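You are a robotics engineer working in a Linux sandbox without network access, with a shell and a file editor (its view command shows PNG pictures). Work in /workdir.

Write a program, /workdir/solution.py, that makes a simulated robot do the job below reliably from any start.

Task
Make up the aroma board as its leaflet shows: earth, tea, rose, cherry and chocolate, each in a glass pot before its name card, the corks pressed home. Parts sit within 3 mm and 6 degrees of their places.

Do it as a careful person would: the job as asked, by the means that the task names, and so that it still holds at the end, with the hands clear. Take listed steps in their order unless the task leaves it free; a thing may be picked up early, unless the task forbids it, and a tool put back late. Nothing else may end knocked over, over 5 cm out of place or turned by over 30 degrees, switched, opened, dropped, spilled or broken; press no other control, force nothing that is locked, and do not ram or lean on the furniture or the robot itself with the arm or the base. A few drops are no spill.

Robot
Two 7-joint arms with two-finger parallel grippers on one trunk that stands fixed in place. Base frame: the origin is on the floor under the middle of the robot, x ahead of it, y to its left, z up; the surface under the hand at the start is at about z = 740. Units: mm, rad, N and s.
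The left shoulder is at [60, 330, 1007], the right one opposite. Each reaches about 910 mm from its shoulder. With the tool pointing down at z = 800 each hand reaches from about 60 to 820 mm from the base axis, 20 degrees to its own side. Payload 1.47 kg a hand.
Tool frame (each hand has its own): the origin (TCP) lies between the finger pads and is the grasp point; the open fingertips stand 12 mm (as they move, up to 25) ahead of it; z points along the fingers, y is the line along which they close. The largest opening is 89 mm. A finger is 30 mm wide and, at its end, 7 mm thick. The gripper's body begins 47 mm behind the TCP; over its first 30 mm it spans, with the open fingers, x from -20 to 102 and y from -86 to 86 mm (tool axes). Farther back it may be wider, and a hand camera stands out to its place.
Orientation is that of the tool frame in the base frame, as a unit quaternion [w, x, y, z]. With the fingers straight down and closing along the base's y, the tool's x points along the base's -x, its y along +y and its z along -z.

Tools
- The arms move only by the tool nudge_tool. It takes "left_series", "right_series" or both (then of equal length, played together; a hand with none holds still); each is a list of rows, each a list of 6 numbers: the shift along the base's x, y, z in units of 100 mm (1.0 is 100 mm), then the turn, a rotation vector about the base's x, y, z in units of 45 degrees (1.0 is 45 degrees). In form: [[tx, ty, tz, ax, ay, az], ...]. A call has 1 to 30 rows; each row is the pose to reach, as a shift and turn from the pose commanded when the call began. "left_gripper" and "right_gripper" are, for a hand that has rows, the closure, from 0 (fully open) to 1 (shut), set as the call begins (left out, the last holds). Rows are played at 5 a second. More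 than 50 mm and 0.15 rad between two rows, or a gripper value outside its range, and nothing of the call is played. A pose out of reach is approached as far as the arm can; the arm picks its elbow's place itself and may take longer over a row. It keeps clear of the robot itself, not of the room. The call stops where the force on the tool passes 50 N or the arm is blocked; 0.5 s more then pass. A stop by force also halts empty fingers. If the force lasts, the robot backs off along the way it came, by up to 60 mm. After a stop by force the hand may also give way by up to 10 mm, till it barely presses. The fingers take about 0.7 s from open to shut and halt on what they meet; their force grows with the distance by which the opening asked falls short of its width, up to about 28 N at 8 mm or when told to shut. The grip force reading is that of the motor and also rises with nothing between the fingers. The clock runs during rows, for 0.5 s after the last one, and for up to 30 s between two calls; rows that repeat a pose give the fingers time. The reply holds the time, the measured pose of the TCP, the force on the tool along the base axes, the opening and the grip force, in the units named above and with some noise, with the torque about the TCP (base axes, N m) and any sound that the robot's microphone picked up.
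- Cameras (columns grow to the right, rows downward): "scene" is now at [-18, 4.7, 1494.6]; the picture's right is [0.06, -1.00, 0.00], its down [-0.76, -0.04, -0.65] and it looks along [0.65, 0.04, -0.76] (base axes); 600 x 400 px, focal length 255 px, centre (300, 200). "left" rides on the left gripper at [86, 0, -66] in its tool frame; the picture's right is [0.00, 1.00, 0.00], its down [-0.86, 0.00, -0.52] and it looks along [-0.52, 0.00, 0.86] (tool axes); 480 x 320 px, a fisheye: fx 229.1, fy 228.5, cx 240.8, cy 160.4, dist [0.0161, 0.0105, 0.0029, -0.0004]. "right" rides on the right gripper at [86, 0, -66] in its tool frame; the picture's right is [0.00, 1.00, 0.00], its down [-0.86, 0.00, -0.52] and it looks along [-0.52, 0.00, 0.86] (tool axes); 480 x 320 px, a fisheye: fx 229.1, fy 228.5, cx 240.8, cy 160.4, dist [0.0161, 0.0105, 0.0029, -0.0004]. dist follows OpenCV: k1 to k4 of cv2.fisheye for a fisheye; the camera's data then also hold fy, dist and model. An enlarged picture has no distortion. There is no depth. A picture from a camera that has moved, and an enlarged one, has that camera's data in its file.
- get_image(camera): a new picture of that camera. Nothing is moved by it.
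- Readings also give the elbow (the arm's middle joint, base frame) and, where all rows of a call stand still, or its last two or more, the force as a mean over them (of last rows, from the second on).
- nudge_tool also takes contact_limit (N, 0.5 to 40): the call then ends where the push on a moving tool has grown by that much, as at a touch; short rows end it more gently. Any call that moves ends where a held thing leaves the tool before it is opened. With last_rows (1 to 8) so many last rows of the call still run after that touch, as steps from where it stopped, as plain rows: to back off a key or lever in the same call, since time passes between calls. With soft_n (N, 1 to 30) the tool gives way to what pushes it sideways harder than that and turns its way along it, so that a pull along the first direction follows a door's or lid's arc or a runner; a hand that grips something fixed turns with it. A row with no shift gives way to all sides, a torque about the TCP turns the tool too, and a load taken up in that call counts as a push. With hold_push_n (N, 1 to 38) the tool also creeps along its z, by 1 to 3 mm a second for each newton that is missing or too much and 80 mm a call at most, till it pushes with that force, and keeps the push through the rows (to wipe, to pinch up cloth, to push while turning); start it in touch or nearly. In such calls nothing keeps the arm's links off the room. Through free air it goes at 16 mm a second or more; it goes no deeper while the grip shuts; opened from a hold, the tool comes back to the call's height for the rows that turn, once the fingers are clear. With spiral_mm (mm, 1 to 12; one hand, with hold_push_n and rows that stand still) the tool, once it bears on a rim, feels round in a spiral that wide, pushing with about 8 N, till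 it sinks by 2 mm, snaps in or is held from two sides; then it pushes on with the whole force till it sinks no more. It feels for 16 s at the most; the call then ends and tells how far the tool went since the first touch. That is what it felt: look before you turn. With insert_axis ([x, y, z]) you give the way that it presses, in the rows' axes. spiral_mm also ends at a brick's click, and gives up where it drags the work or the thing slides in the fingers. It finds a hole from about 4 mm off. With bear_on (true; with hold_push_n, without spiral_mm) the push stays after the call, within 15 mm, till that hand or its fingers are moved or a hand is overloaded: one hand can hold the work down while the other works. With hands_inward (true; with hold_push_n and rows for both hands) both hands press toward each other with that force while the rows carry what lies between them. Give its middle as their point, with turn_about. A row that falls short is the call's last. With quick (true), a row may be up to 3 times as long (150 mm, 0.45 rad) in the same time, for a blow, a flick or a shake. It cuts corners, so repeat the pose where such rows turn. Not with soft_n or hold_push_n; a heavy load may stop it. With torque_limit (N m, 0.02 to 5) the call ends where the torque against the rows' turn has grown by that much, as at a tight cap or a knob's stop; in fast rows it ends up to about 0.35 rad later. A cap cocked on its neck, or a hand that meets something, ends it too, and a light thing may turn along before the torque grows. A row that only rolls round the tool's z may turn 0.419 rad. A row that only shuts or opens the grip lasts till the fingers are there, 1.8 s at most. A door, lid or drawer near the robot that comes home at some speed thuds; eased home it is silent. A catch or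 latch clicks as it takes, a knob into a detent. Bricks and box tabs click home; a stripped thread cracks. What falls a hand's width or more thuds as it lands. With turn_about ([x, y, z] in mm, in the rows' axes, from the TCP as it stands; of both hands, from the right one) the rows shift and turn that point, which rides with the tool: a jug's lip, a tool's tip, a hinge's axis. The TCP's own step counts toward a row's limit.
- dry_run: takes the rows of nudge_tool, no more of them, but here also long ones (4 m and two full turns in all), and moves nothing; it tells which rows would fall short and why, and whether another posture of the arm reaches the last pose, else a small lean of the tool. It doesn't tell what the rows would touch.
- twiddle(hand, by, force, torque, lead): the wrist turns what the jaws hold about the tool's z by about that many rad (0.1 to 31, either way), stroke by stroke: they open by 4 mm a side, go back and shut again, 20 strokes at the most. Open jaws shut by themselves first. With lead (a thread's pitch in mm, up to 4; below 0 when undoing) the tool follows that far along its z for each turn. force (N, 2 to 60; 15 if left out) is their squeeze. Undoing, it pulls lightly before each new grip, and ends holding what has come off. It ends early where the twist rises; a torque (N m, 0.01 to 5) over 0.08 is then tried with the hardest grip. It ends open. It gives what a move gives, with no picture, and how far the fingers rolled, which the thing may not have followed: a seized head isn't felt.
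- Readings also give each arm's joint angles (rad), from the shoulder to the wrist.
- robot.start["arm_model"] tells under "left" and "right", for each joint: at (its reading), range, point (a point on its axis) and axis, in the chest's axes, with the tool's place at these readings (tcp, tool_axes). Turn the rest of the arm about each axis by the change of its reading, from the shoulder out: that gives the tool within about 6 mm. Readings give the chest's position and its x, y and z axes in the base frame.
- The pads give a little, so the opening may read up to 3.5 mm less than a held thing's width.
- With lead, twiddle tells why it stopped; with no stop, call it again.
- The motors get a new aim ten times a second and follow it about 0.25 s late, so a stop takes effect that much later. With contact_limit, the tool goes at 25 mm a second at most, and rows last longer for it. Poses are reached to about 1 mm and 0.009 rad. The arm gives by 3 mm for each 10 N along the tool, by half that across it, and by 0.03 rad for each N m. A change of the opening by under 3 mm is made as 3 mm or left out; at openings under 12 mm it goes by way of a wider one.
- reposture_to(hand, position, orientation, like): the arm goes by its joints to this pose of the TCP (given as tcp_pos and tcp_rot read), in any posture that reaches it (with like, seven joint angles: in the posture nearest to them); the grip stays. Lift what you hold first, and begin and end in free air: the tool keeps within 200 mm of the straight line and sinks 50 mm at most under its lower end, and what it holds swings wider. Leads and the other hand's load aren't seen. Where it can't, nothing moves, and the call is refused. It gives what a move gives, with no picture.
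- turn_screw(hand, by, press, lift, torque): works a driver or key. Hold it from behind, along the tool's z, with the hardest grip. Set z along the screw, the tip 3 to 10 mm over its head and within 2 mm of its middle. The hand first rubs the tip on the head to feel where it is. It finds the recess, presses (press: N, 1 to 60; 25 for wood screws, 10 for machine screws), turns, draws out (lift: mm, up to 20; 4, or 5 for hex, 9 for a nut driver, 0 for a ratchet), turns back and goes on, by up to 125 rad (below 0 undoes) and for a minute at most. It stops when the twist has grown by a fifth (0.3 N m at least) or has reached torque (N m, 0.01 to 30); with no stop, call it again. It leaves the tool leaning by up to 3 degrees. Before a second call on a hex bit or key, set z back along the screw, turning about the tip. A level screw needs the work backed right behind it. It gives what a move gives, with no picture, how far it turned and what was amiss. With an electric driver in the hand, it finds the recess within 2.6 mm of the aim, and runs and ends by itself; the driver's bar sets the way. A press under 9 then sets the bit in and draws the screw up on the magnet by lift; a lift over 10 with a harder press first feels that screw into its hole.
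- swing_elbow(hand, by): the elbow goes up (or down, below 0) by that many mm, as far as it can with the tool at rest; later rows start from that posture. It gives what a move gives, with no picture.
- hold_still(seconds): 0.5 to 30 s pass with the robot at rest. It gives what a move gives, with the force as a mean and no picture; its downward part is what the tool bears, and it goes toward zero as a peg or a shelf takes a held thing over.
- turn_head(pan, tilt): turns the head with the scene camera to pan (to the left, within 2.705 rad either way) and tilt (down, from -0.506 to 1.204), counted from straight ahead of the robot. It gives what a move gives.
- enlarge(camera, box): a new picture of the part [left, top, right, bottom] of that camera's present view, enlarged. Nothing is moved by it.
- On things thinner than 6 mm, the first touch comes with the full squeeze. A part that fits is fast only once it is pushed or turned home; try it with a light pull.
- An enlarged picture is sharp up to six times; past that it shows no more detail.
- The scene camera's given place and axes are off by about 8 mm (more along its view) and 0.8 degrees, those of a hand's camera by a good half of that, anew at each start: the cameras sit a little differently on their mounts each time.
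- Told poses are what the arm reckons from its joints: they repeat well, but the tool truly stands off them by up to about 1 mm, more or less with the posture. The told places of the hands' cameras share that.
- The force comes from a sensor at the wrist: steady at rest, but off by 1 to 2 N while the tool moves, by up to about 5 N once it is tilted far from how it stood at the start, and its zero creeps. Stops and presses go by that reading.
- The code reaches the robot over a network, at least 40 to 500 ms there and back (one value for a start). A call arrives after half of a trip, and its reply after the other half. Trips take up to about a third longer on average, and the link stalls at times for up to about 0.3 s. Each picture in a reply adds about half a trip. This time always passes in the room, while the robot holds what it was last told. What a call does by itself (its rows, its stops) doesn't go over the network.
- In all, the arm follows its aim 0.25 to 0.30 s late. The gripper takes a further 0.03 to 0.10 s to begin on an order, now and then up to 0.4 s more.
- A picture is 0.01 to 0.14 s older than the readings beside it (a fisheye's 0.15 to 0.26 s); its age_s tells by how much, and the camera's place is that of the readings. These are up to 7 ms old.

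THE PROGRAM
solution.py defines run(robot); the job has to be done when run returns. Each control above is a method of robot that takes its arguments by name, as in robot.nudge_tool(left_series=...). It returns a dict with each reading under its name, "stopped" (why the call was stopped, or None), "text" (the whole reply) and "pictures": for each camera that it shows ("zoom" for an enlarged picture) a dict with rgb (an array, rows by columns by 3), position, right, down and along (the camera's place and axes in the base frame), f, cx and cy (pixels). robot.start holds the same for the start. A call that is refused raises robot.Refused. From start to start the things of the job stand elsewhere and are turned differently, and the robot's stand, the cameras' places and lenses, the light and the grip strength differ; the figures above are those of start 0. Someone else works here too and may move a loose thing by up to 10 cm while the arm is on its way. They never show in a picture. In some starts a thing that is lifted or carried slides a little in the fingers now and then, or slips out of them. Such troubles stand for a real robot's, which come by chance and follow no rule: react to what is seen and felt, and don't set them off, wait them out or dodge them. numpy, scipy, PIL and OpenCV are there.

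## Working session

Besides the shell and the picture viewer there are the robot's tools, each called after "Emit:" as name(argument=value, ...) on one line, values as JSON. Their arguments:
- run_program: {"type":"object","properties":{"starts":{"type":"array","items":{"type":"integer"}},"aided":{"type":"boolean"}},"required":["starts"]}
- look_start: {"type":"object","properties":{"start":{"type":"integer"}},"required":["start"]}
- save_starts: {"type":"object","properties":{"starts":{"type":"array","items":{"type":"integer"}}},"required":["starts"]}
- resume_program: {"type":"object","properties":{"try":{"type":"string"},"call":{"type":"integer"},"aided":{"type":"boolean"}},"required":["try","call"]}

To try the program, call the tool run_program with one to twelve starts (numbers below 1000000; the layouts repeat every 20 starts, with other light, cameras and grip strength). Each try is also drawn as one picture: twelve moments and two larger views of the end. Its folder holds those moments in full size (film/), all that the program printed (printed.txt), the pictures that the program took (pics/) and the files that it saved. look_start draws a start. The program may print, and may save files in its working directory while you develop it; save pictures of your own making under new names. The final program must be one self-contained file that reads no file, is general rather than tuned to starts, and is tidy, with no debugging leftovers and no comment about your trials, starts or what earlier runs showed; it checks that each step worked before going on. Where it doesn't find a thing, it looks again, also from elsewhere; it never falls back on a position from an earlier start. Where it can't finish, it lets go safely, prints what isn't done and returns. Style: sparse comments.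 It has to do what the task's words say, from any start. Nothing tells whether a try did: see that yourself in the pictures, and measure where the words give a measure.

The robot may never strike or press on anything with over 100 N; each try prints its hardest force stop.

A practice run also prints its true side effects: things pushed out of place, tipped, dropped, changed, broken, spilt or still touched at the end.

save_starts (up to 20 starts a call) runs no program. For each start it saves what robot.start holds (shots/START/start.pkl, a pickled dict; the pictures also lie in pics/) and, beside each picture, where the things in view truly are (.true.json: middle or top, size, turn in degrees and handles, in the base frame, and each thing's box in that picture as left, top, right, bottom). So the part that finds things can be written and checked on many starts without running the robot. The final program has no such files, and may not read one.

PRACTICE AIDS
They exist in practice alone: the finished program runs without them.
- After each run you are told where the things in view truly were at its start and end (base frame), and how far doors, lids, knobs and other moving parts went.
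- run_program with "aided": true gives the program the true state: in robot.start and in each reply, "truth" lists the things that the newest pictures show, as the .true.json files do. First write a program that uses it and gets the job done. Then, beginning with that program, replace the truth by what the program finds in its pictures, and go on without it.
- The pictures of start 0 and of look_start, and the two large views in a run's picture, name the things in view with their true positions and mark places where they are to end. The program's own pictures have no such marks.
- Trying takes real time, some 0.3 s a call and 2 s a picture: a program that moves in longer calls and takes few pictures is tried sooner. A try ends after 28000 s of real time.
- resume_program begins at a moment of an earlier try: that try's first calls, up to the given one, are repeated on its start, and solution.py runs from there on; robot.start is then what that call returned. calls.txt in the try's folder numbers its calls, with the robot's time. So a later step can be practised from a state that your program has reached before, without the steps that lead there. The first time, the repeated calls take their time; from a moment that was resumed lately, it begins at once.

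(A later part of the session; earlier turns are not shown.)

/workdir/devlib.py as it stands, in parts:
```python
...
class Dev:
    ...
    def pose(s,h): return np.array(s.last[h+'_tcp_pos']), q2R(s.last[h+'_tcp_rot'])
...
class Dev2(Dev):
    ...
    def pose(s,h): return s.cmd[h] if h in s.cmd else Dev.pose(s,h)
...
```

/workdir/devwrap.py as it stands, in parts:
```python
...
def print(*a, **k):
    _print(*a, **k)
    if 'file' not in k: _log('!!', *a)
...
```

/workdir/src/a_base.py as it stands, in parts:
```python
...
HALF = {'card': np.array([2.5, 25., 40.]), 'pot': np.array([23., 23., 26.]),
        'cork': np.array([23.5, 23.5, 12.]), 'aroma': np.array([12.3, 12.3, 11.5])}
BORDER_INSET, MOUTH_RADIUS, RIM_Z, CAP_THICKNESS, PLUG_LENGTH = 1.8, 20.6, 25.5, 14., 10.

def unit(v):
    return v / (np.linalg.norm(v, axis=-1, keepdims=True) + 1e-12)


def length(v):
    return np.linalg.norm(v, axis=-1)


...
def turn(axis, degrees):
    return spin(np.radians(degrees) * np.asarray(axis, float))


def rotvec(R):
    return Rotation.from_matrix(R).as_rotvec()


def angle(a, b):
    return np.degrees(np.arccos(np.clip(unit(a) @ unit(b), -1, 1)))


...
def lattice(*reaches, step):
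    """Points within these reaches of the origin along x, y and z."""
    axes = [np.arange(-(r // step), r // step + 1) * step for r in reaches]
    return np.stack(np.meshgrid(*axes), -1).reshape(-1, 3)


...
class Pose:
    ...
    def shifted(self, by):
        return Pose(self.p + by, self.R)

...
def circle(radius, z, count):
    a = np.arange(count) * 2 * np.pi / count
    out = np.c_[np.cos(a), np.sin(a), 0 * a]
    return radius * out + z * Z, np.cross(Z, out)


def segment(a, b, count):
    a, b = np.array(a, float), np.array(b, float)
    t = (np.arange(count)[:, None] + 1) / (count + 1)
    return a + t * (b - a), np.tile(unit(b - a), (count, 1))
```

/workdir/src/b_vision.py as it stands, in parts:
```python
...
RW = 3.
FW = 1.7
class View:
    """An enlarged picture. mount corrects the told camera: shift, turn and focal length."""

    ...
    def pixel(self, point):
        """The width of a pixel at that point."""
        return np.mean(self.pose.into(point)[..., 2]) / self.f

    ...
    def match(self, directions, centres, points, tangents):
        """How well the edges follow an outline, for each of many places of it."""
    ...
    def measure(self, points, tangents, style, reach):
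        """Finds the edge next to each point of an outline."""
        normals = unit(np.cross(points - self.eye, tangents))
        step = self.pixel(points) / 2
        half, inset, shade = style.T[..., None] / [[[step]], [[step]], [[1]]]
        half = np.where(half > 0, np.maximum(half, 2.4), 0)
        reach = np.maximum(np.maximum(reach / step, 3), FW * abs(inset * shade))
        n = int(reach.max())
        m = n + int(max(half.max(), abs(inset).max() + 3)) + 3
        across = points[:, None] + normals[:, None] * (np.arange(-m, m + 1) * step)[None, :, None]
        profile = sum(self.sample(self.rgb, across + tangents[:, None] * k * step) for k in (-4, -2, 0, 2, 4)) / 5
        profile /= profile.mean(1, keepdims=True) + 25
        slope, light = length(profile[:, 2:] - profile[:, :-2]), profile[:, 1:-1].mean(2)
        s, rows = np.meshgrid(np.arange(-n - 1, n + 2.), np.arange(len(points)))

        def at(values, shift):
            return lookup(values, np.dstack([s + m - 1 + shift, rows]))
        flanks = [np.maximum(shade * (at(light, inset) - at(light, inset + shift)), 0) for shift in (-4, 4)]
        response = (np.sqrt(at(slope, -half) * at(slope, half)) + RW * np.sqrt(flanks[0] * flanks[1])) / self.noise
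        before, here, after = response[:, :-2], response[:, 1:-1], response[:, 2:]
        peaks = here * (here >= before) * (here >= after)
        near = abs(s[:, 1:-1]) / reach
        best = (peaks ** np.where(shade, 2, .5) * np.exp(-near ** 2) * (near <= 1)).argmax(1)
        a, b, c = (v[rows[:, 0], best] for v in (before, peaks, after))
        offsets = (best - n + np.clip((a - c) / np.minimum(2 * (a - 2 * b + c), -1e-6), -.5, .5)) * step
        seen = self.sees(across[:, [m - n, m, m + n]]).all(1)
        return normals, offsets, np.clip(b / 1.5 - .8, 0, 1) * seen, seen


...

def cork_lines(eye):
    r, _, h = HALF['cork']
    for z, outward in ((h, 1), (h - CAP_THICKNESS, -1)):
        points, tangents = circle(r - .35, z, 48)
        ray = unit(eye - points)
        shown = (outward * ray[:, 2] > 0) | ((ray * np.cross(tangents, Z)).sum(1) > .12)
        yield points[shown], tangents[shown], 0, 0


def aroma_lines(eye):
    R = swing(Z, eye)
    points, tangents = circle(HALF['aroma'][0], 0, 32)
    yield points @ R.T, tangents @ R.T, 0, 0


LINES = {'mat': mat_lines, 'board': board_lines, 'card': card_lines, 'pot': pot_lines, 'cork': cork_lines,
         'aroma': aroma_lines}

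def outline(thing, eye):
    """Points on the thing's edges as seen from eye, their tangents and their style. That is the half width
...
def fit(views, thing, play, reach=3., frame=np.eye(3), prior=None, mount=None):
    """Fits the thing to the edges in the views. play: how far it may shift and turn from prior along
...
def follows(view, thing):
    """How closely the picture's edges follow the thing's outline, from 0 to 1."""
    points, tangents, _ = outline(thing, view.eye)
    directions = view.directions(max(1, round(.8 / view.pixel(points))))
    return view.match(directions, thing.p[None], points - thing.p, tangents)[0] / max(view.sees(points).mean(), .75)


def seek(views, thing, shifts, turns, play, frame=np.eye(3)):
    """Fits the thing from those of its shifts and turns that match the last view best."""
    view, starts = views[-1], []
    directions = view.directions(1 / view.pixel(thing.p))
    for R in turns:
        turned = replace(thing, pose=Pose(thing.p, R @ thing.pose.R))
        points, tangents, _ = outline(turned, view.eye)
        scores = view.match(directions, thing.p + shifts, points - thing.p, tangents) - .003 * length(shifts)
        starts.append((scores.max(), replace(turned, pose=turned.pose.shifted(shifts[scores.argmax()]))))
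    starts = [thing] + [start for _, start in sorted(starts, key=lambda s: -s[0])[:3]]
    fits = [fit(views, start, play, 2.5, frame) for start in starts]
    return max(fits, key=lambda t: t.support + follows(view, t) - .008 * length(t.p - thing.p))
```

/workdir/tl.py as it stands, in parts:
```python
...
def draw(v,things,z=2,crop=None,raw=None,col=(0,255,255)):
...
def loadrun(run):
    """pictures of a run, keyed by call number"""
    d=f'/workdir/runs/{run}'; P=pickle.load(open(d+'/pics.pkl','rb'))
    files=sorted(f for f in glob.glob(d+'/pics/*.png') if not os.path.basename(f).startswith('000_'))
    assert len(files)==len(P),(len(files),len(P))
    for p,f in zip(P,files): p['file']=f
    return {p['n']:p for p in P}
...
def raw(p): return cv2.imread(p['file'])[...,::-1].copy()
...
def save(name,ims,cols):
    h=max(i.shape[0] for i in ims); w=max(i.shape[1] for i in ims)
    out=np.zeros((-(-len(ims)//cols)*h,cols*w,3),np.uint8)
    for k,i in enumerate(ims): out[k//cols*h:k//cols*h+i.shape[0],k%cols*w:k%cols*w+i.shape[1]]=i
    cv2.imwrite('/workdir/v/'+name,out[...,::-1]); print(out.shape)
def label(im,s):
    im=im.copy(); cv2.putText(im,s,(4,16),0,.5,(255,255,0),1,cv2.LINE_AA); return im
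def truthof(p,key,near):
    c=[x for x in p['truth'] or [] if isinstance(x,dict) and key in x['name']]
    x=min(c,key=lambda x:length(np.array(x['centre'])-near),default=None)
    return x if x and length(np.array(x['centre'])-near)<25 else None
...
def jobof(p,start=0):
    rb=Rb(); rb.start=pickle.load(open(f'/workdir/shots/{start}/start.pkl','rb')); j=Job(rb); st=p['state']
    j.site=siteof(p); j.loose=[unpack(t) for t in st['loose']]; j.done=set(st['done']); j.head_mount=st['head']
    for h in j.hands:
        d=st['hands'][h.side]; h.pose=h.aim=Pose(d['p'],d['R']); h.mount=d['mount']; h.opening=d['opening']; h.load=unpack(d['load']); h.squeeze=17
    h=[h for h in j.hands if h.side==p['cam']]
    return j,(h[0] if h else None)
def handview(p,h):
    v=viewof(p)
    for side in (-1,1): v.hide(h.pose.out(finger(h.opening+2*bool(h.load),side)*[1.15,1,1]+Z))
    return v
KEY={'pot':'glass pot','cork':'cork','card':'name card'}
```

View /workdir/v/a.png

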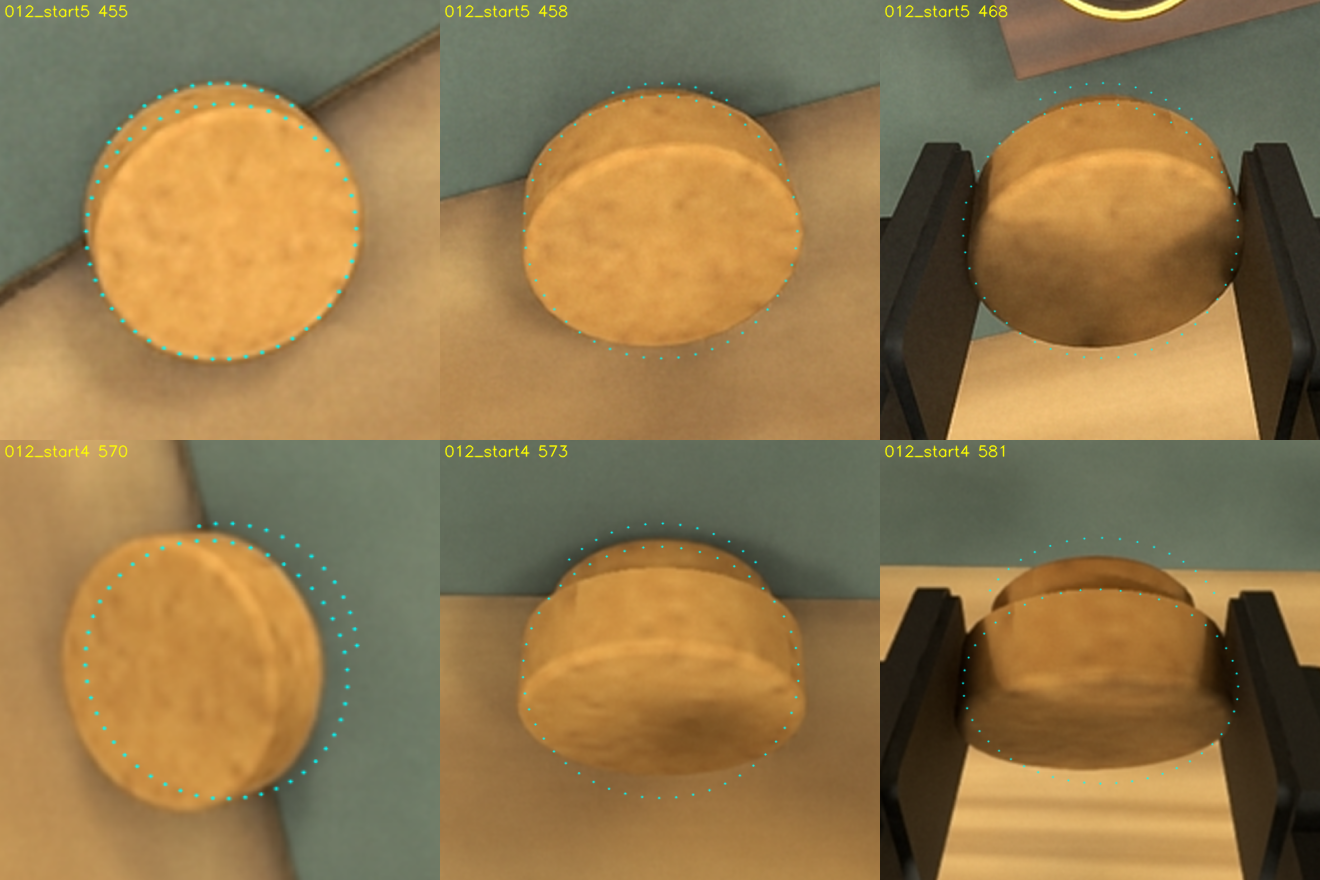

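```bash
cd /workdir && python - <<'E'
p='src/b_vision.py'; s=open(p).read()
s=s.replace("RW = 3.\nFW = 1.7\n","").replace("FW * abs(inset * shade)","1.7 * abs(inset * shade)").replace("RW * np.sqrt","3 * np.sqrt")
a=s.index('def cork_lines'); b=s.index('def aroma_lines')
s=s[:a]+'''def cork_lines(eye):
    r, _, h = HALF['cork']
    neck = h - CAP_THICKNESS
    for radius, z, outward, count in ((r - .35, h, 1, 48), (r - .35, neck, -1, 48), (PLUG_RADIUS, -h, -1, 36)):
        points, tangents = circle(radius, z, count)
        ray = unit(eye - points)
        shown = (outward * ray[:, 2] > 0) | ((ray * np.cross(tangents, Z)).sum(1) > .12)
        if z < neck < eye[2]:
            shown &= length((points + ray * (neck - z) / ray[:, 2:])[:, :2]) > r + 1
        yield points[shown], tangents[shown], 0, 0
    if length(eye[:2]) > max(2 * r, .4 * abs(eye[2])):
        for side in (-1, 1):
            edge = turn(Z, side * np.degrees(np.arccos(r / length(eye[:2])))) @ unit(eye * [1, 1, 0]) * r
            yield *segment(edge + neck * Z, edge + h * Z, 4), 0, 0


'''+s[b:]
a=s.index('def seek(')
s=s[:a]+'''def seek(views, thing, shifts, turns, play, frame=np.eye(3)):
    """Fits the thing from those of its shifts and turns that match the views best."""
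    pivot, starts = outline(thing, views[-1].eye)[0].mean(0), []
    for R in turns:
        turned = replace(thing, pose=Pose(pivot + R @ (thing.p - pivot), R @ thing.pose.R))
        scores = -.003 * length(shifts) - .03 * length(rotvec(R))
        for view in views:
            points, tangents, _ = outline(turned, view.eye)
            directions = view.directions(1 / view.pixel(thing.p))
            scores += view.match(directions, turned.p + shifts, points[::2] - turned.p, tangents[::2]) / len(views)
        starts.append((scores.max(), replace(turned, pose=turned.pose.shifted(shifts[scores.argmax()]))))
    starts = [thing] + [start for _, start in sorted(starts, key=lambda s: -s[0])[:4]]
    fits = [fit(views, start, play, 2.5, frame) for start in starts]
    return max(fits, key=lambda t: t.support + np.mean([follows(v, t) for v in views]) - .005 * length(t.p - thing.p))


def tilts(most, step):
    """Turns that tip the z axis by up to most degrees, about step apart."""
    return [turn(turn(Z, yaw) @ Y, tilt) for tilt in np.arange(0, most + 1, step)
            for yaw in np.linspace(0, 360, max(1, round(360 * np.sin(np.radians(tilt)) / step)), endpoint=False)]


def pin_down(views, thing):
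    """The thing's pose from close views, sought widely about the given one."""
    R, reach = thing.pose.R, lattice(10, 10, 8, step=2)
    if thing.kind == 'aroma':
        return seek(views, thing, reach[reach[:, 2] == 0], [np.eye(3)], [8, 8, 2, .01, .01, .01])
    if thing.kind != 'card':
        return seek(views, thing, reach, [R @ t @ R.T for t in tilts(40, 8)], [8, 8, 5, 10, 10, 10])
    if thing.sunk:
        turns = [turn(Z, yaw) for yaw in range(-18, 19, 3)]
        return seek(views, thing, lattice(10, 10, 0, step=1), turns, [8, 8, 1, 2, 2, 10])
    turns = [turn(Z, yaw) @ R @ turn(Y, a) @ turn(Z, b) @ R.T
             for yaw in (-6, 0, 6) for a in (-16, -8, 0, 8, 16) for b in (-12, 0, 12)]
    return seek(views, thing, reach, turns, [8, 8, 5, 8, 8, 8])
'''
open(p,'w').write(s)
p='src/a_base.py'; s=open(p).read()
s=s.replace("BORDER_INSET, MOUTH_RADIUS, RIM_Z, CAP_THICKNESS, PLUG_LENGTH = 1.8, 20.6, 25.5, 14., 10.","BORDER_INSET, MOUTH_RADIUS, RIM_Z = 1.8, 20.6, 25.5\nCAP_THICKNESS, PLUG_LENGTH, PLUG_RADIUS = 14., 10., 19.")
open(p,'w').write(s)
E
cat > u15.py <<'E'
# pin_down on spot + confirm pictures of round things
from tl import *
import collections
E=collections.defaultdict(list); ims=[]
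kinds=sys.argv[1].split(',')
for run in [f'012_start{s}' for s in (1,3,4,5,7,8,9)]+['011_start1']:
    R=loadrun(run); ns=list(R)
    for a,b in zip(ns,ns[1:]):
        if not ('spot' in R[a]['who'] and 'confirm' in R[b]['who']): continue
        j,h=jobof(R[b]); g=j.loose[-1]
        if g.kind not in kinds: continue
        views=[handview(R[a],jobof(R[a])[1]),handview(R[b],h)]
        t0=time.time(); one=pin_down(views[:1],g); two=pin_down(views,one); dt=time.time()-t0
        tr=truthof(R[b],KEY[g.kind],two.p)
        tl=[round(angle(t.axis,Z)) for t in (g,one,two)]
        if tr: E[g.kind].append(np.r_[two.p-tr['centre'],tl[2]-tr['tilt'],two.support,dt])
        if max(tl)>3 or two.support<.8:
            print(run,b,g.kind,tl,tr and (tr['tilt'],(one.p-tr['centre']).round(1),(two.p-tr['centre']).round(1)),round(one.support,2),round(two.support,2),round(follows(views[1],two),2))
            if tl[2]>3: ims.append(cv2.resize(label(draw(views[1],[two],3,1.5,raw(R[b])),f'{run} {b}'),(330,330)))
for k,e in E.items(): print(k,len(e),np.mean(e,0),np.std(e,0))
save('a.png',ims[:16],4)
E
time python u15.py cork,pot
```

```text
012_start1 229 pot [0, 2, 4] (0, array([-1.5, -0.2, -3.9]), array([-3.,  0., -2.])) 1.0 1.0 0.95
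012_start1 252 pot [0, 15, 17] (17, array([-0.1,  1.4, -7.1]), array([-0.8,  0. , -0.5])) 1.0 0.96 0.95
012_start1 302 pot [0, 4, 2] (0, array([-1.2,  0.4, -2.5]), array([-1.7,  0.2, -0.9])) 1.0 1.0 0.95
012_start3 308 pot [0, 4, 1] (0, array([ 1.6, -0.6, -3.4]), array([-0.6,  0.3, -1.1])) 1.0 0.9 0.95
012_start3 331 pot [0, 13, 20] (20, array([-1. ,  0.7, -3.2]), array([ 1.9,  0.3, -0.1])) 0.96 0.9 0.93
012_start3 629 cork [20, 18, 18] None 0.98 0.98 0.9
012_start3 655 cork [0, 18, 18] (19, array([ 1.5, -0.3, -2.9]), array([ 0.4,  0.4, -2. ])) 0.98 0.93 0.9
012_start4 231 pot [0, 7, 1] (0, array([ 1.1, -1. , -1. ]), array([-1. ,  1.5,  0.8])) 1.0 1.0 0.96
012_start4 285 pot [0, 14, 22] (22, array([ 0.3,  5.2, -7.3]), array([-0.5,  2.4, -1.4])) 1.0 0.96 0.95
012_start4 540 cork [0, 4, 2] None 0.94 0.73 0.84
012_start4 573 cork [0, 14, 22] (37, array([-4.7,  2.2, -5.7]), array([-4.5,  2.4, -2. ])) 0.85 0.56 0.59
012_start5 241 pot [0, 4, 0] (0, array([-1.8, -1.2, -2.1]), array([ 0.2, -0.7, -0. ])) 1.0 1.0 0.94
012_start5 259 pot [0, 4, 0] (0, array([-1.7, -1.7, -1.7]), array([ 0.4, -1.1,  0.2])) 1.0 1.0 0.95
012_start5 306 pot [0, 2, 5] (0, array([-0.9,  2.5, -4.3]), array([-1.5, -0.5, -1.6])) 1.0 0.98 0.95
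012_start5 458 cork [0, 5, 26] (28, array([-1.9, -1.6, -2.7]), array([ 0.5, -0.7, -2.7])) 1.0 0.85 0.85
012_start7 226 pot [0, 17, 19] (18, array([-0.2, 12.3, -5.5]), array([-2.2, -1.7, -1.1])) 0.98 0.96 0.94
012_start7 251 pot [0, 1, 6] None 1.0 0.07 0.03
012_start7 280 pot [0, 6, 0] (0, array([-3.2,  1.4, -2.3]), array([-1.3, -0.5, -0.1])) 1.0 0.92 0.94
012_start7 302 pot [0, 5, 5] (0, array([ 1.9, -1.6, -3.3]), array([-3.4, -1.7, -1.7])) 1.0 0.98 0.92
012_start7 453 cork [0, 9, 1] (0, array([-0.8, -0.8, -2.5]), array([-1.9, -0.7, -2.1])) 1.0 0.9 0.86
012_start7 537 cork [0, 2, 7] None 0.83 0.58 0.69
012_start7 572 cork [21, 2, 1] None 1.0 0.98 0.95
012_start7 606 cork [0, 6, 0] None 1.0 0.96 0.91
012_start8 199 pot [0, 6, 12] None 1.0 0.11 0.1
012_start8 229 pot [0, 3, 4] (0, array([-1.1, -1.1, -1.3]), array([-2.3, -1.2,  0.4])) 1.0 0.98 0.93
012_start8 251 pot [0, 16, 16] (17, array([ 2.3, 10.6, -4.7]), array([-2.7, -1.1, -0.9])) 0.98 0.92 0.93
012_start8 278 pot [0, 4, 3] (0, array([-0.8,  1.3, -2.2]), array([-0.7, -1.7, -1. ])) 1.0 0.98 0.93
012_start8 507 cork [0, 6, 1] None 1.0 0.98 0.93
012_start8 578 cork [0, 8, 6] None 1.0 0.98 0.88
012_start9 279 pot [0, 1, 4] (0, array([ 0.7,  0.3, -3.8]), array([-0.4, -2.1, -1.9])) 1.0 0.98 0.95
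012_start9 382 pot [0, 3, 5] (0, array([-0.1,  0.1, -2. ]), array([-1.5, -0.3, -0.7])) 1.0 1.0 0.96
012_start9 558 cork [0, 7, 3] (0, array([-0.4, -0.2, -5. ]), array([-1.7, -0. , -4.1])) 1.0 1.0 0.92
012_start9 693 cork [0, 12, 1] None 1.0 0.97 0.87
011_start1 237 pot [0, 14, 18] (17, array([-1.3,  1.9, -6.4]), array([-1.4,  0. , -0.5])) 1.0 0.94 0.96
011_start1 259 pot [0, 1, 4] (0, array([-1.1, -0.4, -3.3]), array([-2.7,  0.1, -1.2])) 1.0 1.0 0.95
011_start1 282 pot [0, 4, 2] (0, array([-1.4, -0.2, -2.1]), array([-1.7, -0.3, -0.5])) 1.0 0.98 0.95
pot 41 [-1.21 -0.13 -0.88  1.9   0.98  0.47] [1.13 1.08 0.81 1.51 0.03 0.02]
cork 10 [-0.58 -0.02 -1.41 -0.9   0.91  0.75] [1.71 0.98 1.41 4.87 0.13 0.05]
(1320, 1320, 3)
real	0m57.036s
user	0m56.402s
sys	0m0.367s
```

View /workdir/v/a.png

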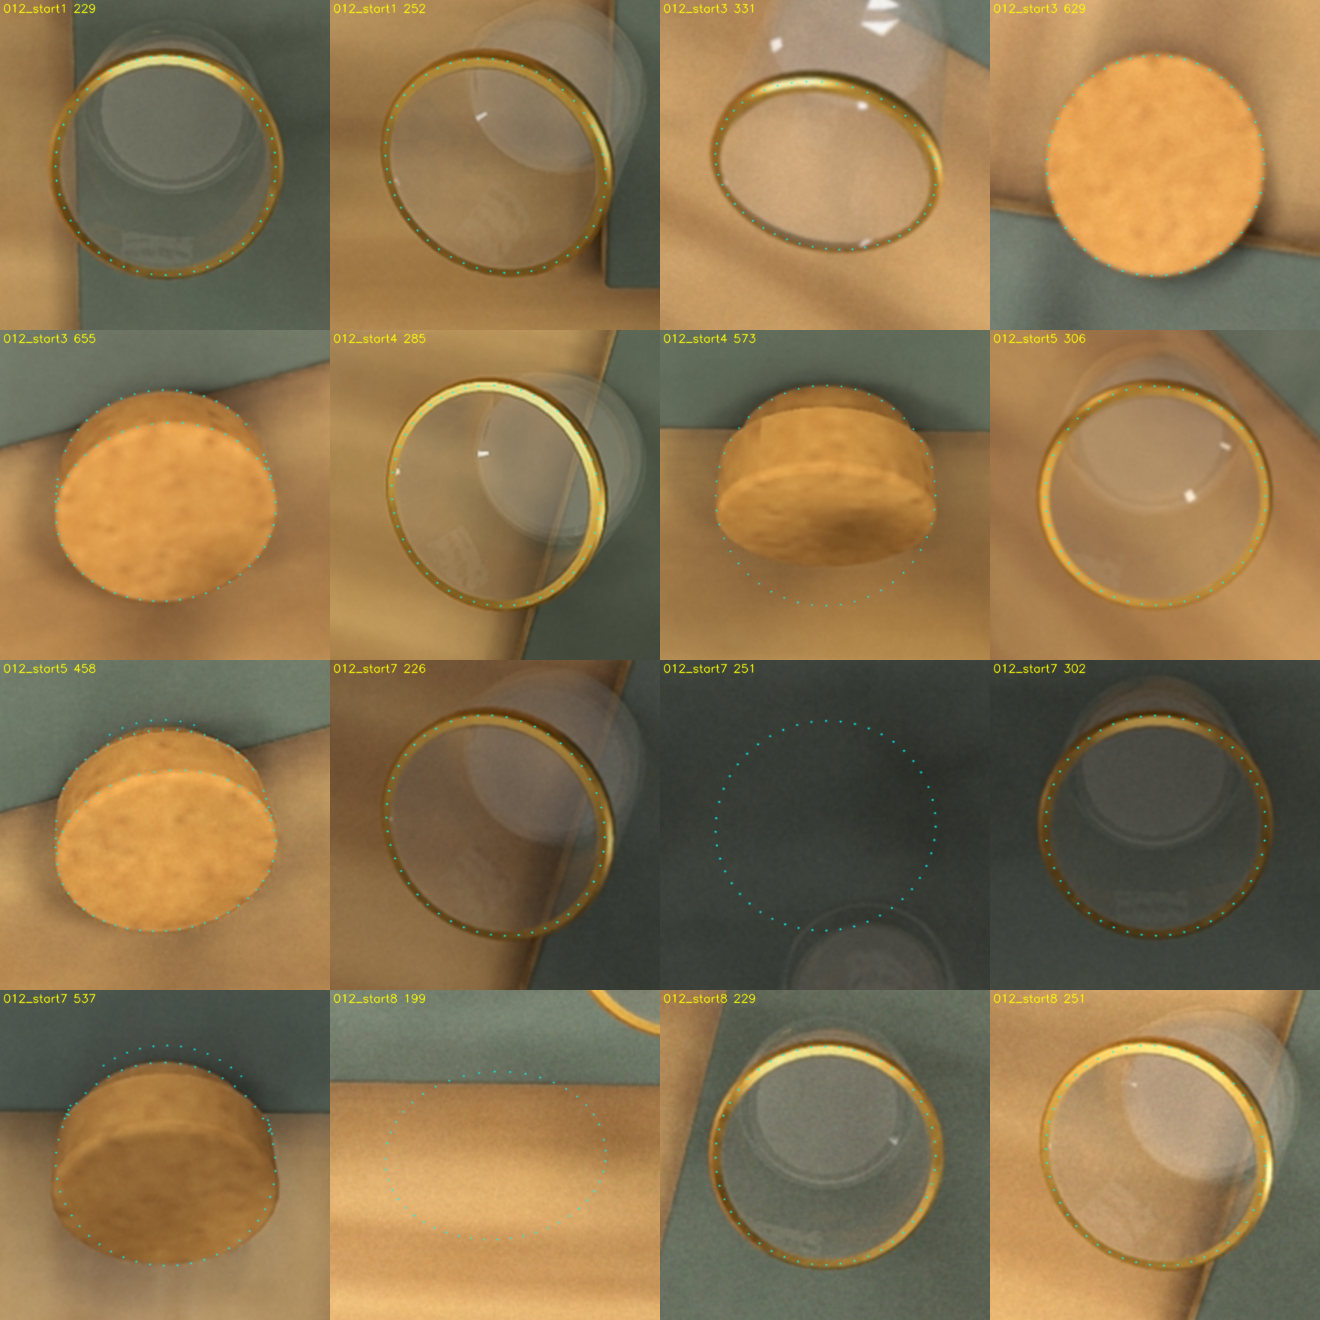

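```bash
cd /workdir && wc -l src/*.py && cat src/a_base.py src/b_vision.py
```

```text
  127 src/a_base.py
  274 src/b_vision.py
  242 src/c_find.py
  193 src/d_arm.py
  208 src/e_plan.py
  530 src/f_job.py
 1574 total
"""Makes up the aroma board: cards, pots, aromas, corks. Units: mm, N, degrees."""
from dataclasses import dataclass, replace
from functools import lru_cache

import cv2
import numpy as np
from scipy.ndimage import maximum_filter, median_filter
from scipy.optimize import linear_sum_assignment
from scipy.spatial.transform import Rotation

NAMES = ('earth', 'tea', 'rose', 'cherry', 'chocolate')  # left to right, as on the leaflet
X, Y, Z = np.eye(3)

# The kit. The board's frame lies on its top, in the middle of the middle recess.
TABLE_Z, MAT_THICKNESS, BOARD_THICKNESS = 740., 10., 27.5
MAT_HALF = np.array([165., 385.])
PITCH, RECESS_RADIUS, SEAT_DEPTH = 72., 24.4, 16.
SLOT_X, SLOT_LENGTH, SLOT_WIDTH = 55., 51.4, 6.2
BOARD_FRONT, BOARD_BACK, BOARD_END = -35.8, 73.8, 185.
HALF = {'card': np.array([2.5, 25., 40.]), 'pot': np.array([23., 23., 26.]),
        'cork': np.array([23.5, 23.5, 12.]), 'aroma': np.array([12.3, 12.3, 11.5])}
BORDER_INSET, MOUTH_RADIUS, RIM_Z = 1.8, 20.6, 25.5
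CAP_THICKNESS, PLUG_LENGTH, PLUG_RADIUS = 14., 10., 19.


def unit(v):
    return v / (np.linalg.norm(v, axis=-1, keepdims=True) + 1e-12)


def length(v):
    return np.linalg.norm(v, axis=-1)


def spin(rotvec):
    return Rotation.from_rotvec(rotvec).as_matrix()


def turn(axis, degrees):
    return spin(np.radians(degrees) * np.asarray(axis, float))


def rotvec(R):
    return Rotation.from_matrix(R).as_rotvec()


def angle(a, b):
    return np.degrees(np.arccos(np.clip(unit(a) @ unit(b), -1, 1)))


def swing(a, b):
    """The smallest rotation that takes direction a to direction b."""
    return turn(unit(np.cross(a, b)), angle(a, b))


def lattice(*reaches, step):
    """Points within these reaches of the origin along x, y and z."""
    axes = [np.arange(-(r // step), r // step + 1) * step for r in reaches]
    return np.stack(np.meshgrid(*axes), -1).reshape(-1, 3)


def corners(low, high):
    return np.array([[x, y, z] for x in (low[0], high[0]) for y in (low[1], high[1])
                     for z in (low[2], high[2])], float)


@dataclass
class Pose:
    p: np.ndarray
    R: np.ndarray

    def __matmul__(self, other):
        return Pose(self.p + self.R @ other.p, self.R @ other.R)

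    def inverse(self):
        return Pose(-self.R.T @ self.p, self.R.T)

    def shifted(self, by):
        return Pose(self.p + by, self.R)

    def out(self, points):
        return points @ self.R.T + self.p

    def into(self, points):
        return (points - self.p) @ self.R


@dataclass(eq=False)
class Thing:
    kind: str
    pose: Pose
    name: str = ''
    scale: float = 1.
    support: float = 0.
    quality: float = 0.
    likeness: np.ndarray = None
    rim: np.ndarray = None
    sunk: float = 0.  # how much of its foot is hidden in a slot or holder

    @property
    def p(self):
        return self.pose.p

    @property
    def axis(self):
        return self.pose.R[:, 2]

    @property
    def half(self):
        return HALF[self.kind] * self.scale

    def hull(self):
        if self.kind == 'card':
            return self.pose.out(lattice(1, 1, 1, step=1) * self.half)
        r, _, h = self.half
        return self.pose.out(np.vstack([circle(r, z, 12)[0] for z in (-h, h)]))


def circle(radius, z, count):
    a = np.arange(count) * 2 * np.pi / count
    out = np.c_[np.cos(a), np.sin(a), 0 * a]
    return radius * out + z * Z, np.cross(Z, out)


def segment(a, b, count):
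    a, b = np.array(a, float), np.array(b, float)
    t = (np.arange(count)[:, None] + 1) / (count + 1)
    return a + t * (b - a), np.tile(unit(b - a), (count, 1))


# ---------------------------------------------------------------- pictures

class View:
    """An enlarged picture. mount corrects the told camera: shift, turn and focal length."""

    def __init__(self, picture, mount):
        u, _, vt = np.linalg.svd(np.array([picture['right'], picture['down'], picture['along']], float).T)
        self.told = Pose(np.array(picture['position'], float), u @ vt)
        self.told_f = picture['f']
        self.centre = np.array([picture['cx'], picture['cy']]) - .5
        self.rgb = cv2.GaussianBlur(picture['rgb'].astype(np.float32), (0, 0), .8)
        self.blind = np.zeros(self.rgb.shape[:2], np.uint8)
        gx, gy = (cv2.Sobel(np.log(self.rgb + 25), -1, *d, ksize=1) / 2 for d in ((1, 0), (0, 1)))
        self.tensor = np.dstack([(gx * gx - gy * gy).sum(2), (2 * gx * gy).sum(2), (gx * gx + gy * gy).sum(2)])
        self.noise = max(float(np.sqrt(np.median(self.tensor[..., 2]))), .004)
        self.known_directions = {}
        self.correct(mount)

    def correct(self, mount):
        self.pose = self.told @ Pose(mount[:3], spin(mount[3:6]))
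        self.eye, self.f = self.pose.p, self.told_f * (1 + mount[6])

    def project(self, points):
        q = self.pose.into(points)
        return q[..., :2] / np.maximum(q[..., 2:], 1) * self.f + self.centre

    def sample(self, image, points, outside=0):
        return lookup(image, self.project(points), outside)

    def sees(self, points):
        return lookup(self.blind, self.project(points), 1, cv2.INTER_NEAREST) == 0

    def hide(self, points):
        pixels = np.clip(self.project(points), -5000, 5000).round().astype(np.int32)
        cv2.fillConvexPoly(self.blind, cv2.convexHull(pixels), 1)
        self.known_directions = {}

    def pixel(self, point):
        """The width of a pixel at that point."""
        return np.mean(self.pose.into(point)[..., 2]) / self.f

    def directions(self, slack):
        """Per pixel, the doubled angle of the edges within slack pixels, as a vector of length 0 to 1."""
        slack = round(2 * slack) / 2
        if slack not in self.known_directions:
            t = cv2.GaussianBlur(self.tensor * (1 - self.blind[..., None]), (0, 0), max(slack, .8))
            self.known_directions[slack] = t[..., :2] / (t[..., 2:] + 3 * self.noise ** 2)
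        return self.known_directions[slack]

    def match(self, directions, centres, points, tangents):
        """How well the edges follow an outline, for each of many places of it."""
        q = (self.pose.into(centres)[:, None] + (points @ self.pose.R)[None]).astype(np.float32)
        t = (tangents @ self.pose.R).astype(np.float32)
        uv = q[..., :2] / np.maximum(q[..., 2:], 1)
        dx, dy = t[:, 0] - uv[..., 0] * t[:, 2], t[:, 1] - uv[..., 1] * t[:, 2]
        d = lookup(directions, uv * self.f + self.centre)
        return ((d[..., 0] * (dy * dy - dx * dx) - d[..., 1] * 2 * dx * dy) / (dx * dx + dy * dy + 1e-6)).mean(1)

    def measure(self, points, tangents, style, reach):
        """Finds the edge next to each point of an outline."""
        normals = unit(np.cross(points - self.eye, tangents))
        step = self.pixel(points) / 2
        half, inset, shade = style.T[..., None] / [[[step]], [[step]], [[1]]]
        half = np.where(half > 0, np.maximum(half, 2.4), 0)
        reach = np.maximum(np.maximum(reach / step, 3), 1.7 * abs(inset * shade))
        n = int(reach.max())
        m = n + int(max(half.max(), abs(inset).max() + 3)) + 3
        across = points[:, None] + normals[:, None] * (np.arange(-m, m + 1) * step)[None, :, None]
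        profile = sum(self.sample(self.rgb, across + tangents[:, None] * k * step) for k in (-4, -2, 0, 2, 4)) / 5
        profile /= profile.mean(1, keepdims=True) + 25
        slope, light = length(profile[:, 2:] - profile[:, :-2]), profile[:, 1:-1].mean(2)
        s, rows = np.meshgrid(np.arange(-n - 1, n + 2.), np.arange(len(points)))

        def at(values, shift):
            return lookup(values, np.dstack([s + m - 1 + shift, rows]))
        flanks = [np.maximum(shade * (at(light, inset) - at(light, inset + shift)), 0) for shift in (-4, 4)]
        response = (np.sqrt(at(slope, -half) * at(slope, half)) + 3 * np.sqrt(flanks[0] * flanks[1])) / self.noise
        before, here, after = response[:, :-2], response[:, 1:-1], response[:, 2:]
        peaks = here * (here >= before) * (here >= after)
        near = abs(s[:, 1:-1]) / reach
        best = (peaks ** np.where(shade, 2, .5) * np.exp(-near ** 2) * (near <= 1)).argmax(1)
        a, b, c = (v[rows[:, 0], best] for v in (before, peaks, after))
        offsets = (best - n + np.clip((a - c) / np.minimum(2 * (a - 2 * b + c), -1e-6), -.5, .5)) * step
        seen = self.sees(across[:, [m - n, m, m + n]]).all(1)
        return normals, offsets, np.clip(b / 1.5 - .8, 0, 1) * seen, seen


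def lookup(image, pixels, outside=0, how=cv2.INTER_LINEAR):
    flat = np.asarray(pixels, np.float32).reshape(-1, 2)
    padded = np.resize(flat, (-(-len(flat) // 512), 512, 2))
    values = cv2.remap(image, padded, None, how, borderValue=outside)
    return values.reshape(-1, *image.shape[2:])[:len(flat)].reshape(*np.shape(pixels)[:-1], *image.shape[2:])


# ---------------------------------------------------------------- outlines and their fit

def mat_lines(eye):
    a, b, c, d = corners([*-MAT_HALF, 0], [*MAT_HALF, 0])[::2]
    for ends in ((a, b), (b, d), (d, c), (c, a)):
        yield *segment(*ends, 40), 0, 0


def board_lines(eye):
    for k in range(-2, 3):
        points, tangents = circle(RECESS_RADIUS, 0, 24)
        yield points + k * PITCH * Y, tangents, 0, 0
        a, b = (np.array([SLOT_X, k * PITCH + side * SLOT_LENGTH / 2, 0]) for side in (-1, 1))
        yield *segment(a, b, 8), SLOT_WIDTH / 2 * X, 0
        for end in (a, b):
            yield *segment(end - 2.5 * X, end + 2.5 * X, 2), 0, 0
    for x in (BOARD_FRONT, BOARD_BACK):
        yield *segment([x, -BOARD_END, 0], [x, BOARD_END, 0], 24), 0, 0
    for y in (-BOARD_END, BOARD_END):
        yield *segment([BOARD_FRONT, y, 0], [BOARD_BACK, y, 0], 10), 0, 0


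def card_lines(eye):
    t, w, h = HALF['card']
    face = np.copysign(t, eye[0])
    facing = abs(unit(eye - face * X)[0]) > .1
    for side in (-1, 1):
        if facing:
            yield *segment([face, side * w, -h], [face, side * w, h], 20), 0, -side * BORDER_INSET * Y
        if side * eye[1] > w + 15:
            yield *segment([-face, side * w, -h], [-face, side * w, h], 14), 0, 0
        if facing or side * eye[2] > h + 20:
            yield *segment([face, -w, side * h], [face, w, side * h], 10), 0, -side * BORDER_INSET * Z
        if side * eye[2] > h + 20:
            yield *segment([-face, -w, side * h], [-face, w, side * h], 12), 0, 0
            for y in (-w, w):
                yield *segment([-t, y, side * h], [t, y, side * h], 3), 0, 0


def pot_lines(eye):
    """The gilt band, from the mouth to its outer edge."""
    inner, tangents = circle(MOUTH_RADIUS, RIM_Z, 48)
    outer = circle(MOUTH_RADIUS + 2.55, RIM_Z - .8, 48)[0]
    outer[:, 2] -= 2.9 * (((eye - outer) * outer)[:, :2].sum(1) > 0)
    yield (inner + outer) / 2, tangents, (outer - inner) / 2, 0


def cork_lines(eye):
    r, _, h = HALF['cork']
    neck = h - CAP_THICKNESS
    for radius, z, outward, count in ((r - .35, h, 1, 48), (r - .35, neck, -1, 48), (PLUG_RADIUS, -h, -1, 36)):
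        points, tangents = circle(radius, z, count)
        ray = unit(eye - points)
        shown = (outward * ray[:, 2] > 0) | ((ray * np.cross(tangents, Z)).sum(1) > .12)
        if z < neck < eye[2]:
            shown &= length((points + ray * (neck - z) / ray[:, 2:])[:, :2]) > r + 1
        yield points[shown], tangents[shown], 0, 0
    if length(eye[:2]) > max(2 * r, .4 * abs(eye[2])):
        for side in (-1, 1):
            edge = turn(Z, side * np.degrees(np.arccos(r / length(eye[:2])))) @ unit(eye * [1, 1, 0]) * r
            yield *segment(edge + neck * Z, edge + h * Z, 4), 0, 0


def aroma_lines(eye):
    R = swing(Z, eye)
    points, tangents = circle(HALF['aroma'][0], 0, 32)
    yield points @ R.T, tangents @ R.T, 0, 0


LINES = {'mat': mat_lines, 'board': board_lines, 'card': card_lines, 'pot': pot_lines, 'cork': cork_lines,
         'aroma': aroma_lines}


def outline(thing, eye):
    """Points on the thing's edges as seen from eye, their tangents and their style. That is the half width
    of a band, how far a thin printed line lies beside the edge, and whether that is light (1) or dark (-1)."""
    eye, parts = thing.pose.into(eye), []
    ink = {'rose': -1, '': 0}.get(thing.name, 1)
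    for points, tangents, band, line in LINES[thing.kind](eye):
        normals = unit(np.cross(points - eye, tangents))
        half, inset = abs((normals * band).sum(1)), (normals * line).sum(1)
        parts.append((points, tangents, np.c_[half, inset, ink * (abs(inset) > .8)]))
    points, tangents, style = (np.concatenate(p) for p in zip(*parts))
    shown = points[:, 2] > (thing.sunk - thing.half[2] if thing.sunk else -np.inf)
    return thing.pose.out(points[shown] * thing.scale), tangents[shown] @ thing.pose.R.T, style[shown]


def robust_step(J, r, weight, width, prior_J, prior_r):
    step = np.zeros(J.shape[1])
    for scale in (4, 2, 1, 1):
        w = weight / (1 + ((r - J @ step) / (width * scale)) ** 2) ** 2 / width ** 2 / 4
        step = np.linalg.solve(J.T @ (J * w[:, None]) + prior_J.T @ prior_J, J.T @ (w * r) + prior_J.T @ prior_r)
    return step


def fit(views, thing, play, reach=3., frame=np.eye(3), prior=None, mount=None):
    """Fits the thing to the edges in the views. play: how far it may shift and turn from prior along
    frame's axes. The arm's true place varies, so all views but the last may be a little off.
    If mount is given, that correction of the views' camera is fitted too, in place."""
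    thing, prior = replace(thing), prior or thing.pose
    lumpy = thing.kind == 'aroma'
    slips = np.zeros((len(views), 3))
    spread = np.r_[play[:3], np.radians(play[3:]), .08 if lumpy else 1e-4,
                   [1e-6] * 7 if mount is None else [8, 8, 12, .015, .015, .015, .003],
                   np.ones(slips.size - 3), [1e-4] * 3]
    prior_J = np.eye(len(spread))
    prior_J[:3, :3] = prior_J[3:6, 3:6] = frame.T
    prior_J /= spread[:, None]
    for share in (1, .7, .45, .3, .2, .2):
        rows = []
        for i, view in enumerate(views):
            points, tangents, style = outline(thing, view.eye - slips[i])
            width = max(.5 * view.pixel(points), .8 if lumpy else .15)
            arm, ray, R = points - thing.p, points - view.eye, view.pose.R
            normals, offsets, weight, seen = view.measure(points + slips[i], tangents, style,
                                                          max(reach * share, 3 * width))
            J = np.c_[normals, np.cross(arm, normals), (arm * normals).sum(1),
                      -normals @ R, -np.cross(ray, normals) @ R, ((ray @ R) * (normals @ R))[:, :2].sum(1),
                      np.kron(np.eye(len(views))[i], normals)]
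            rows.append((J, offsets, weight, seen, np.full(len(J), width), np.full(len(J), i)))
        J, offsets, weight, seen, width, which = (np.concatenate(v) for v in zip(*rows))
        off = np.r_[prior.p - thing.p, rotvec(prior.R @ thing.pose.R.T), 1 - thing.scale,
                    np.zeros(7) if mount is None else -mount, -slips.ravel()]
        step = robust_step(J, offsets, weight, np.maximum(width, reach * share / 5), prior_J, prior_J @ off)
        thing.pose = Pose(thing.p + step[:3], spin(step[3:6]) @ thing.pose.R)
        thing.scale *= 1 + step[6]
        slips += step[14:].reshape(-1, 3)
        if mount is not None:
            mount += step[7:14]
            for view in views:
                view.correct(mount)
    hits = np.bincount(which, weight * (abs(offsets - J @ step) < 2 * width))
    thing.support = (hits / np.maximum(np.bincount(which, seen), np.minimum(np.bincount(which) / 2, 50))).min()
    return thing


def follows(view, thing):
    """How closely the picture's edges follow the thing's outline, from 0 to 1."""
    points, tangents, _ = outline(thing, view.eye)
    directions = view.directions(max(1, round(.8 / view.pixel(points))))
    return view.match(directions, thing.p[None], points - thing.p, tangents)[0] / max(view.sees(points).mean(), .75)


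def seek(views, thing, shifts, turns, play, frame=np.eye(3)):
    """Fits the thing from those of its shifts and turns that match the views best."""
    pivot, starts = outline(thing, views[-1].eye)[0].mean(0), []
    for R in turns:
        turned = replace(thing, pose=Pose(pivot + R @ (thing.p - pivot), R @ thing.pose.R))
        scores = -.003 * length(shifts) - .03 * length(rotvec(R))
        for view in views:
            points, tangents, _ = outline(turned, view.eye)
            directions = view.directions(1 / view.pixel(thing.p))
            scores += view.match(directions, turned.p + shifts, points[::2] - turned.p, tangents[::2]) / len(views)
        starts.append((scores.max(), replace(turned, pose=turned.pose.shifted(shifts[scores.argmax()]))))
    starts = [thing] + [start for _, start in sorted(starts, key=lambda s: -s[0])[:4]]
    fits = [fit(views, start, play, 2.5, frame) for start in starts]
    return max(fits, key=lambda t: t.support + np.mean([follows(v, t) for v in views]) - .005 * length(t.p - thing.p))


def tilts(most, step):
    """Turns that tip the z axis by up to most degrees, about step apart."""
    return [turn(turn(Z, yaw) @ Y, tilt) for tilt in np.arange(0, most + 1, step)
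            for yaw in np.linspace(0, 360, max(1, round(360 * np.sin(np.radians(tilt)) / step)), endpoint=False)]


def pin_down(views, thing):
    """The thing's pose from close views, sought widely about the given one."""
    R, reach = thing.pose.R, lattice(10, 10, 8, step=2)
    if thing.kind == 'aroma':
        return seek(views, thing, reach[reach[:, 2] == 0], [np.eye(3)], [8, 8, 2, .01, .01, .01])
    if thing.kind != 'card':
        return seek(views, thing, reach, [R @ t @ R.T for t in tilts(40, 8)], [8, 8, 5, 10, 10, 10])
    if thing.sunk:
        turns = [turn(Z, yaw) for yaw in range(-18, 19, 3)]
        return seek(views, thing, lattice(10, 10, 0, step=1), turns, [8, 8, 1, 2, 2, 10])
    turns = [turn(Z, yaw) @ R @ turn(Y, a) @ turn(Z, b) @ R.T
             for yaw in (-6, 0, 6) for a in (-16, -8, 0, 8, 16) for b in (-12, 0, 12)]
    return seek(views, thing, reach, turns, [8, 8, 5, 8, 8, 8])
```

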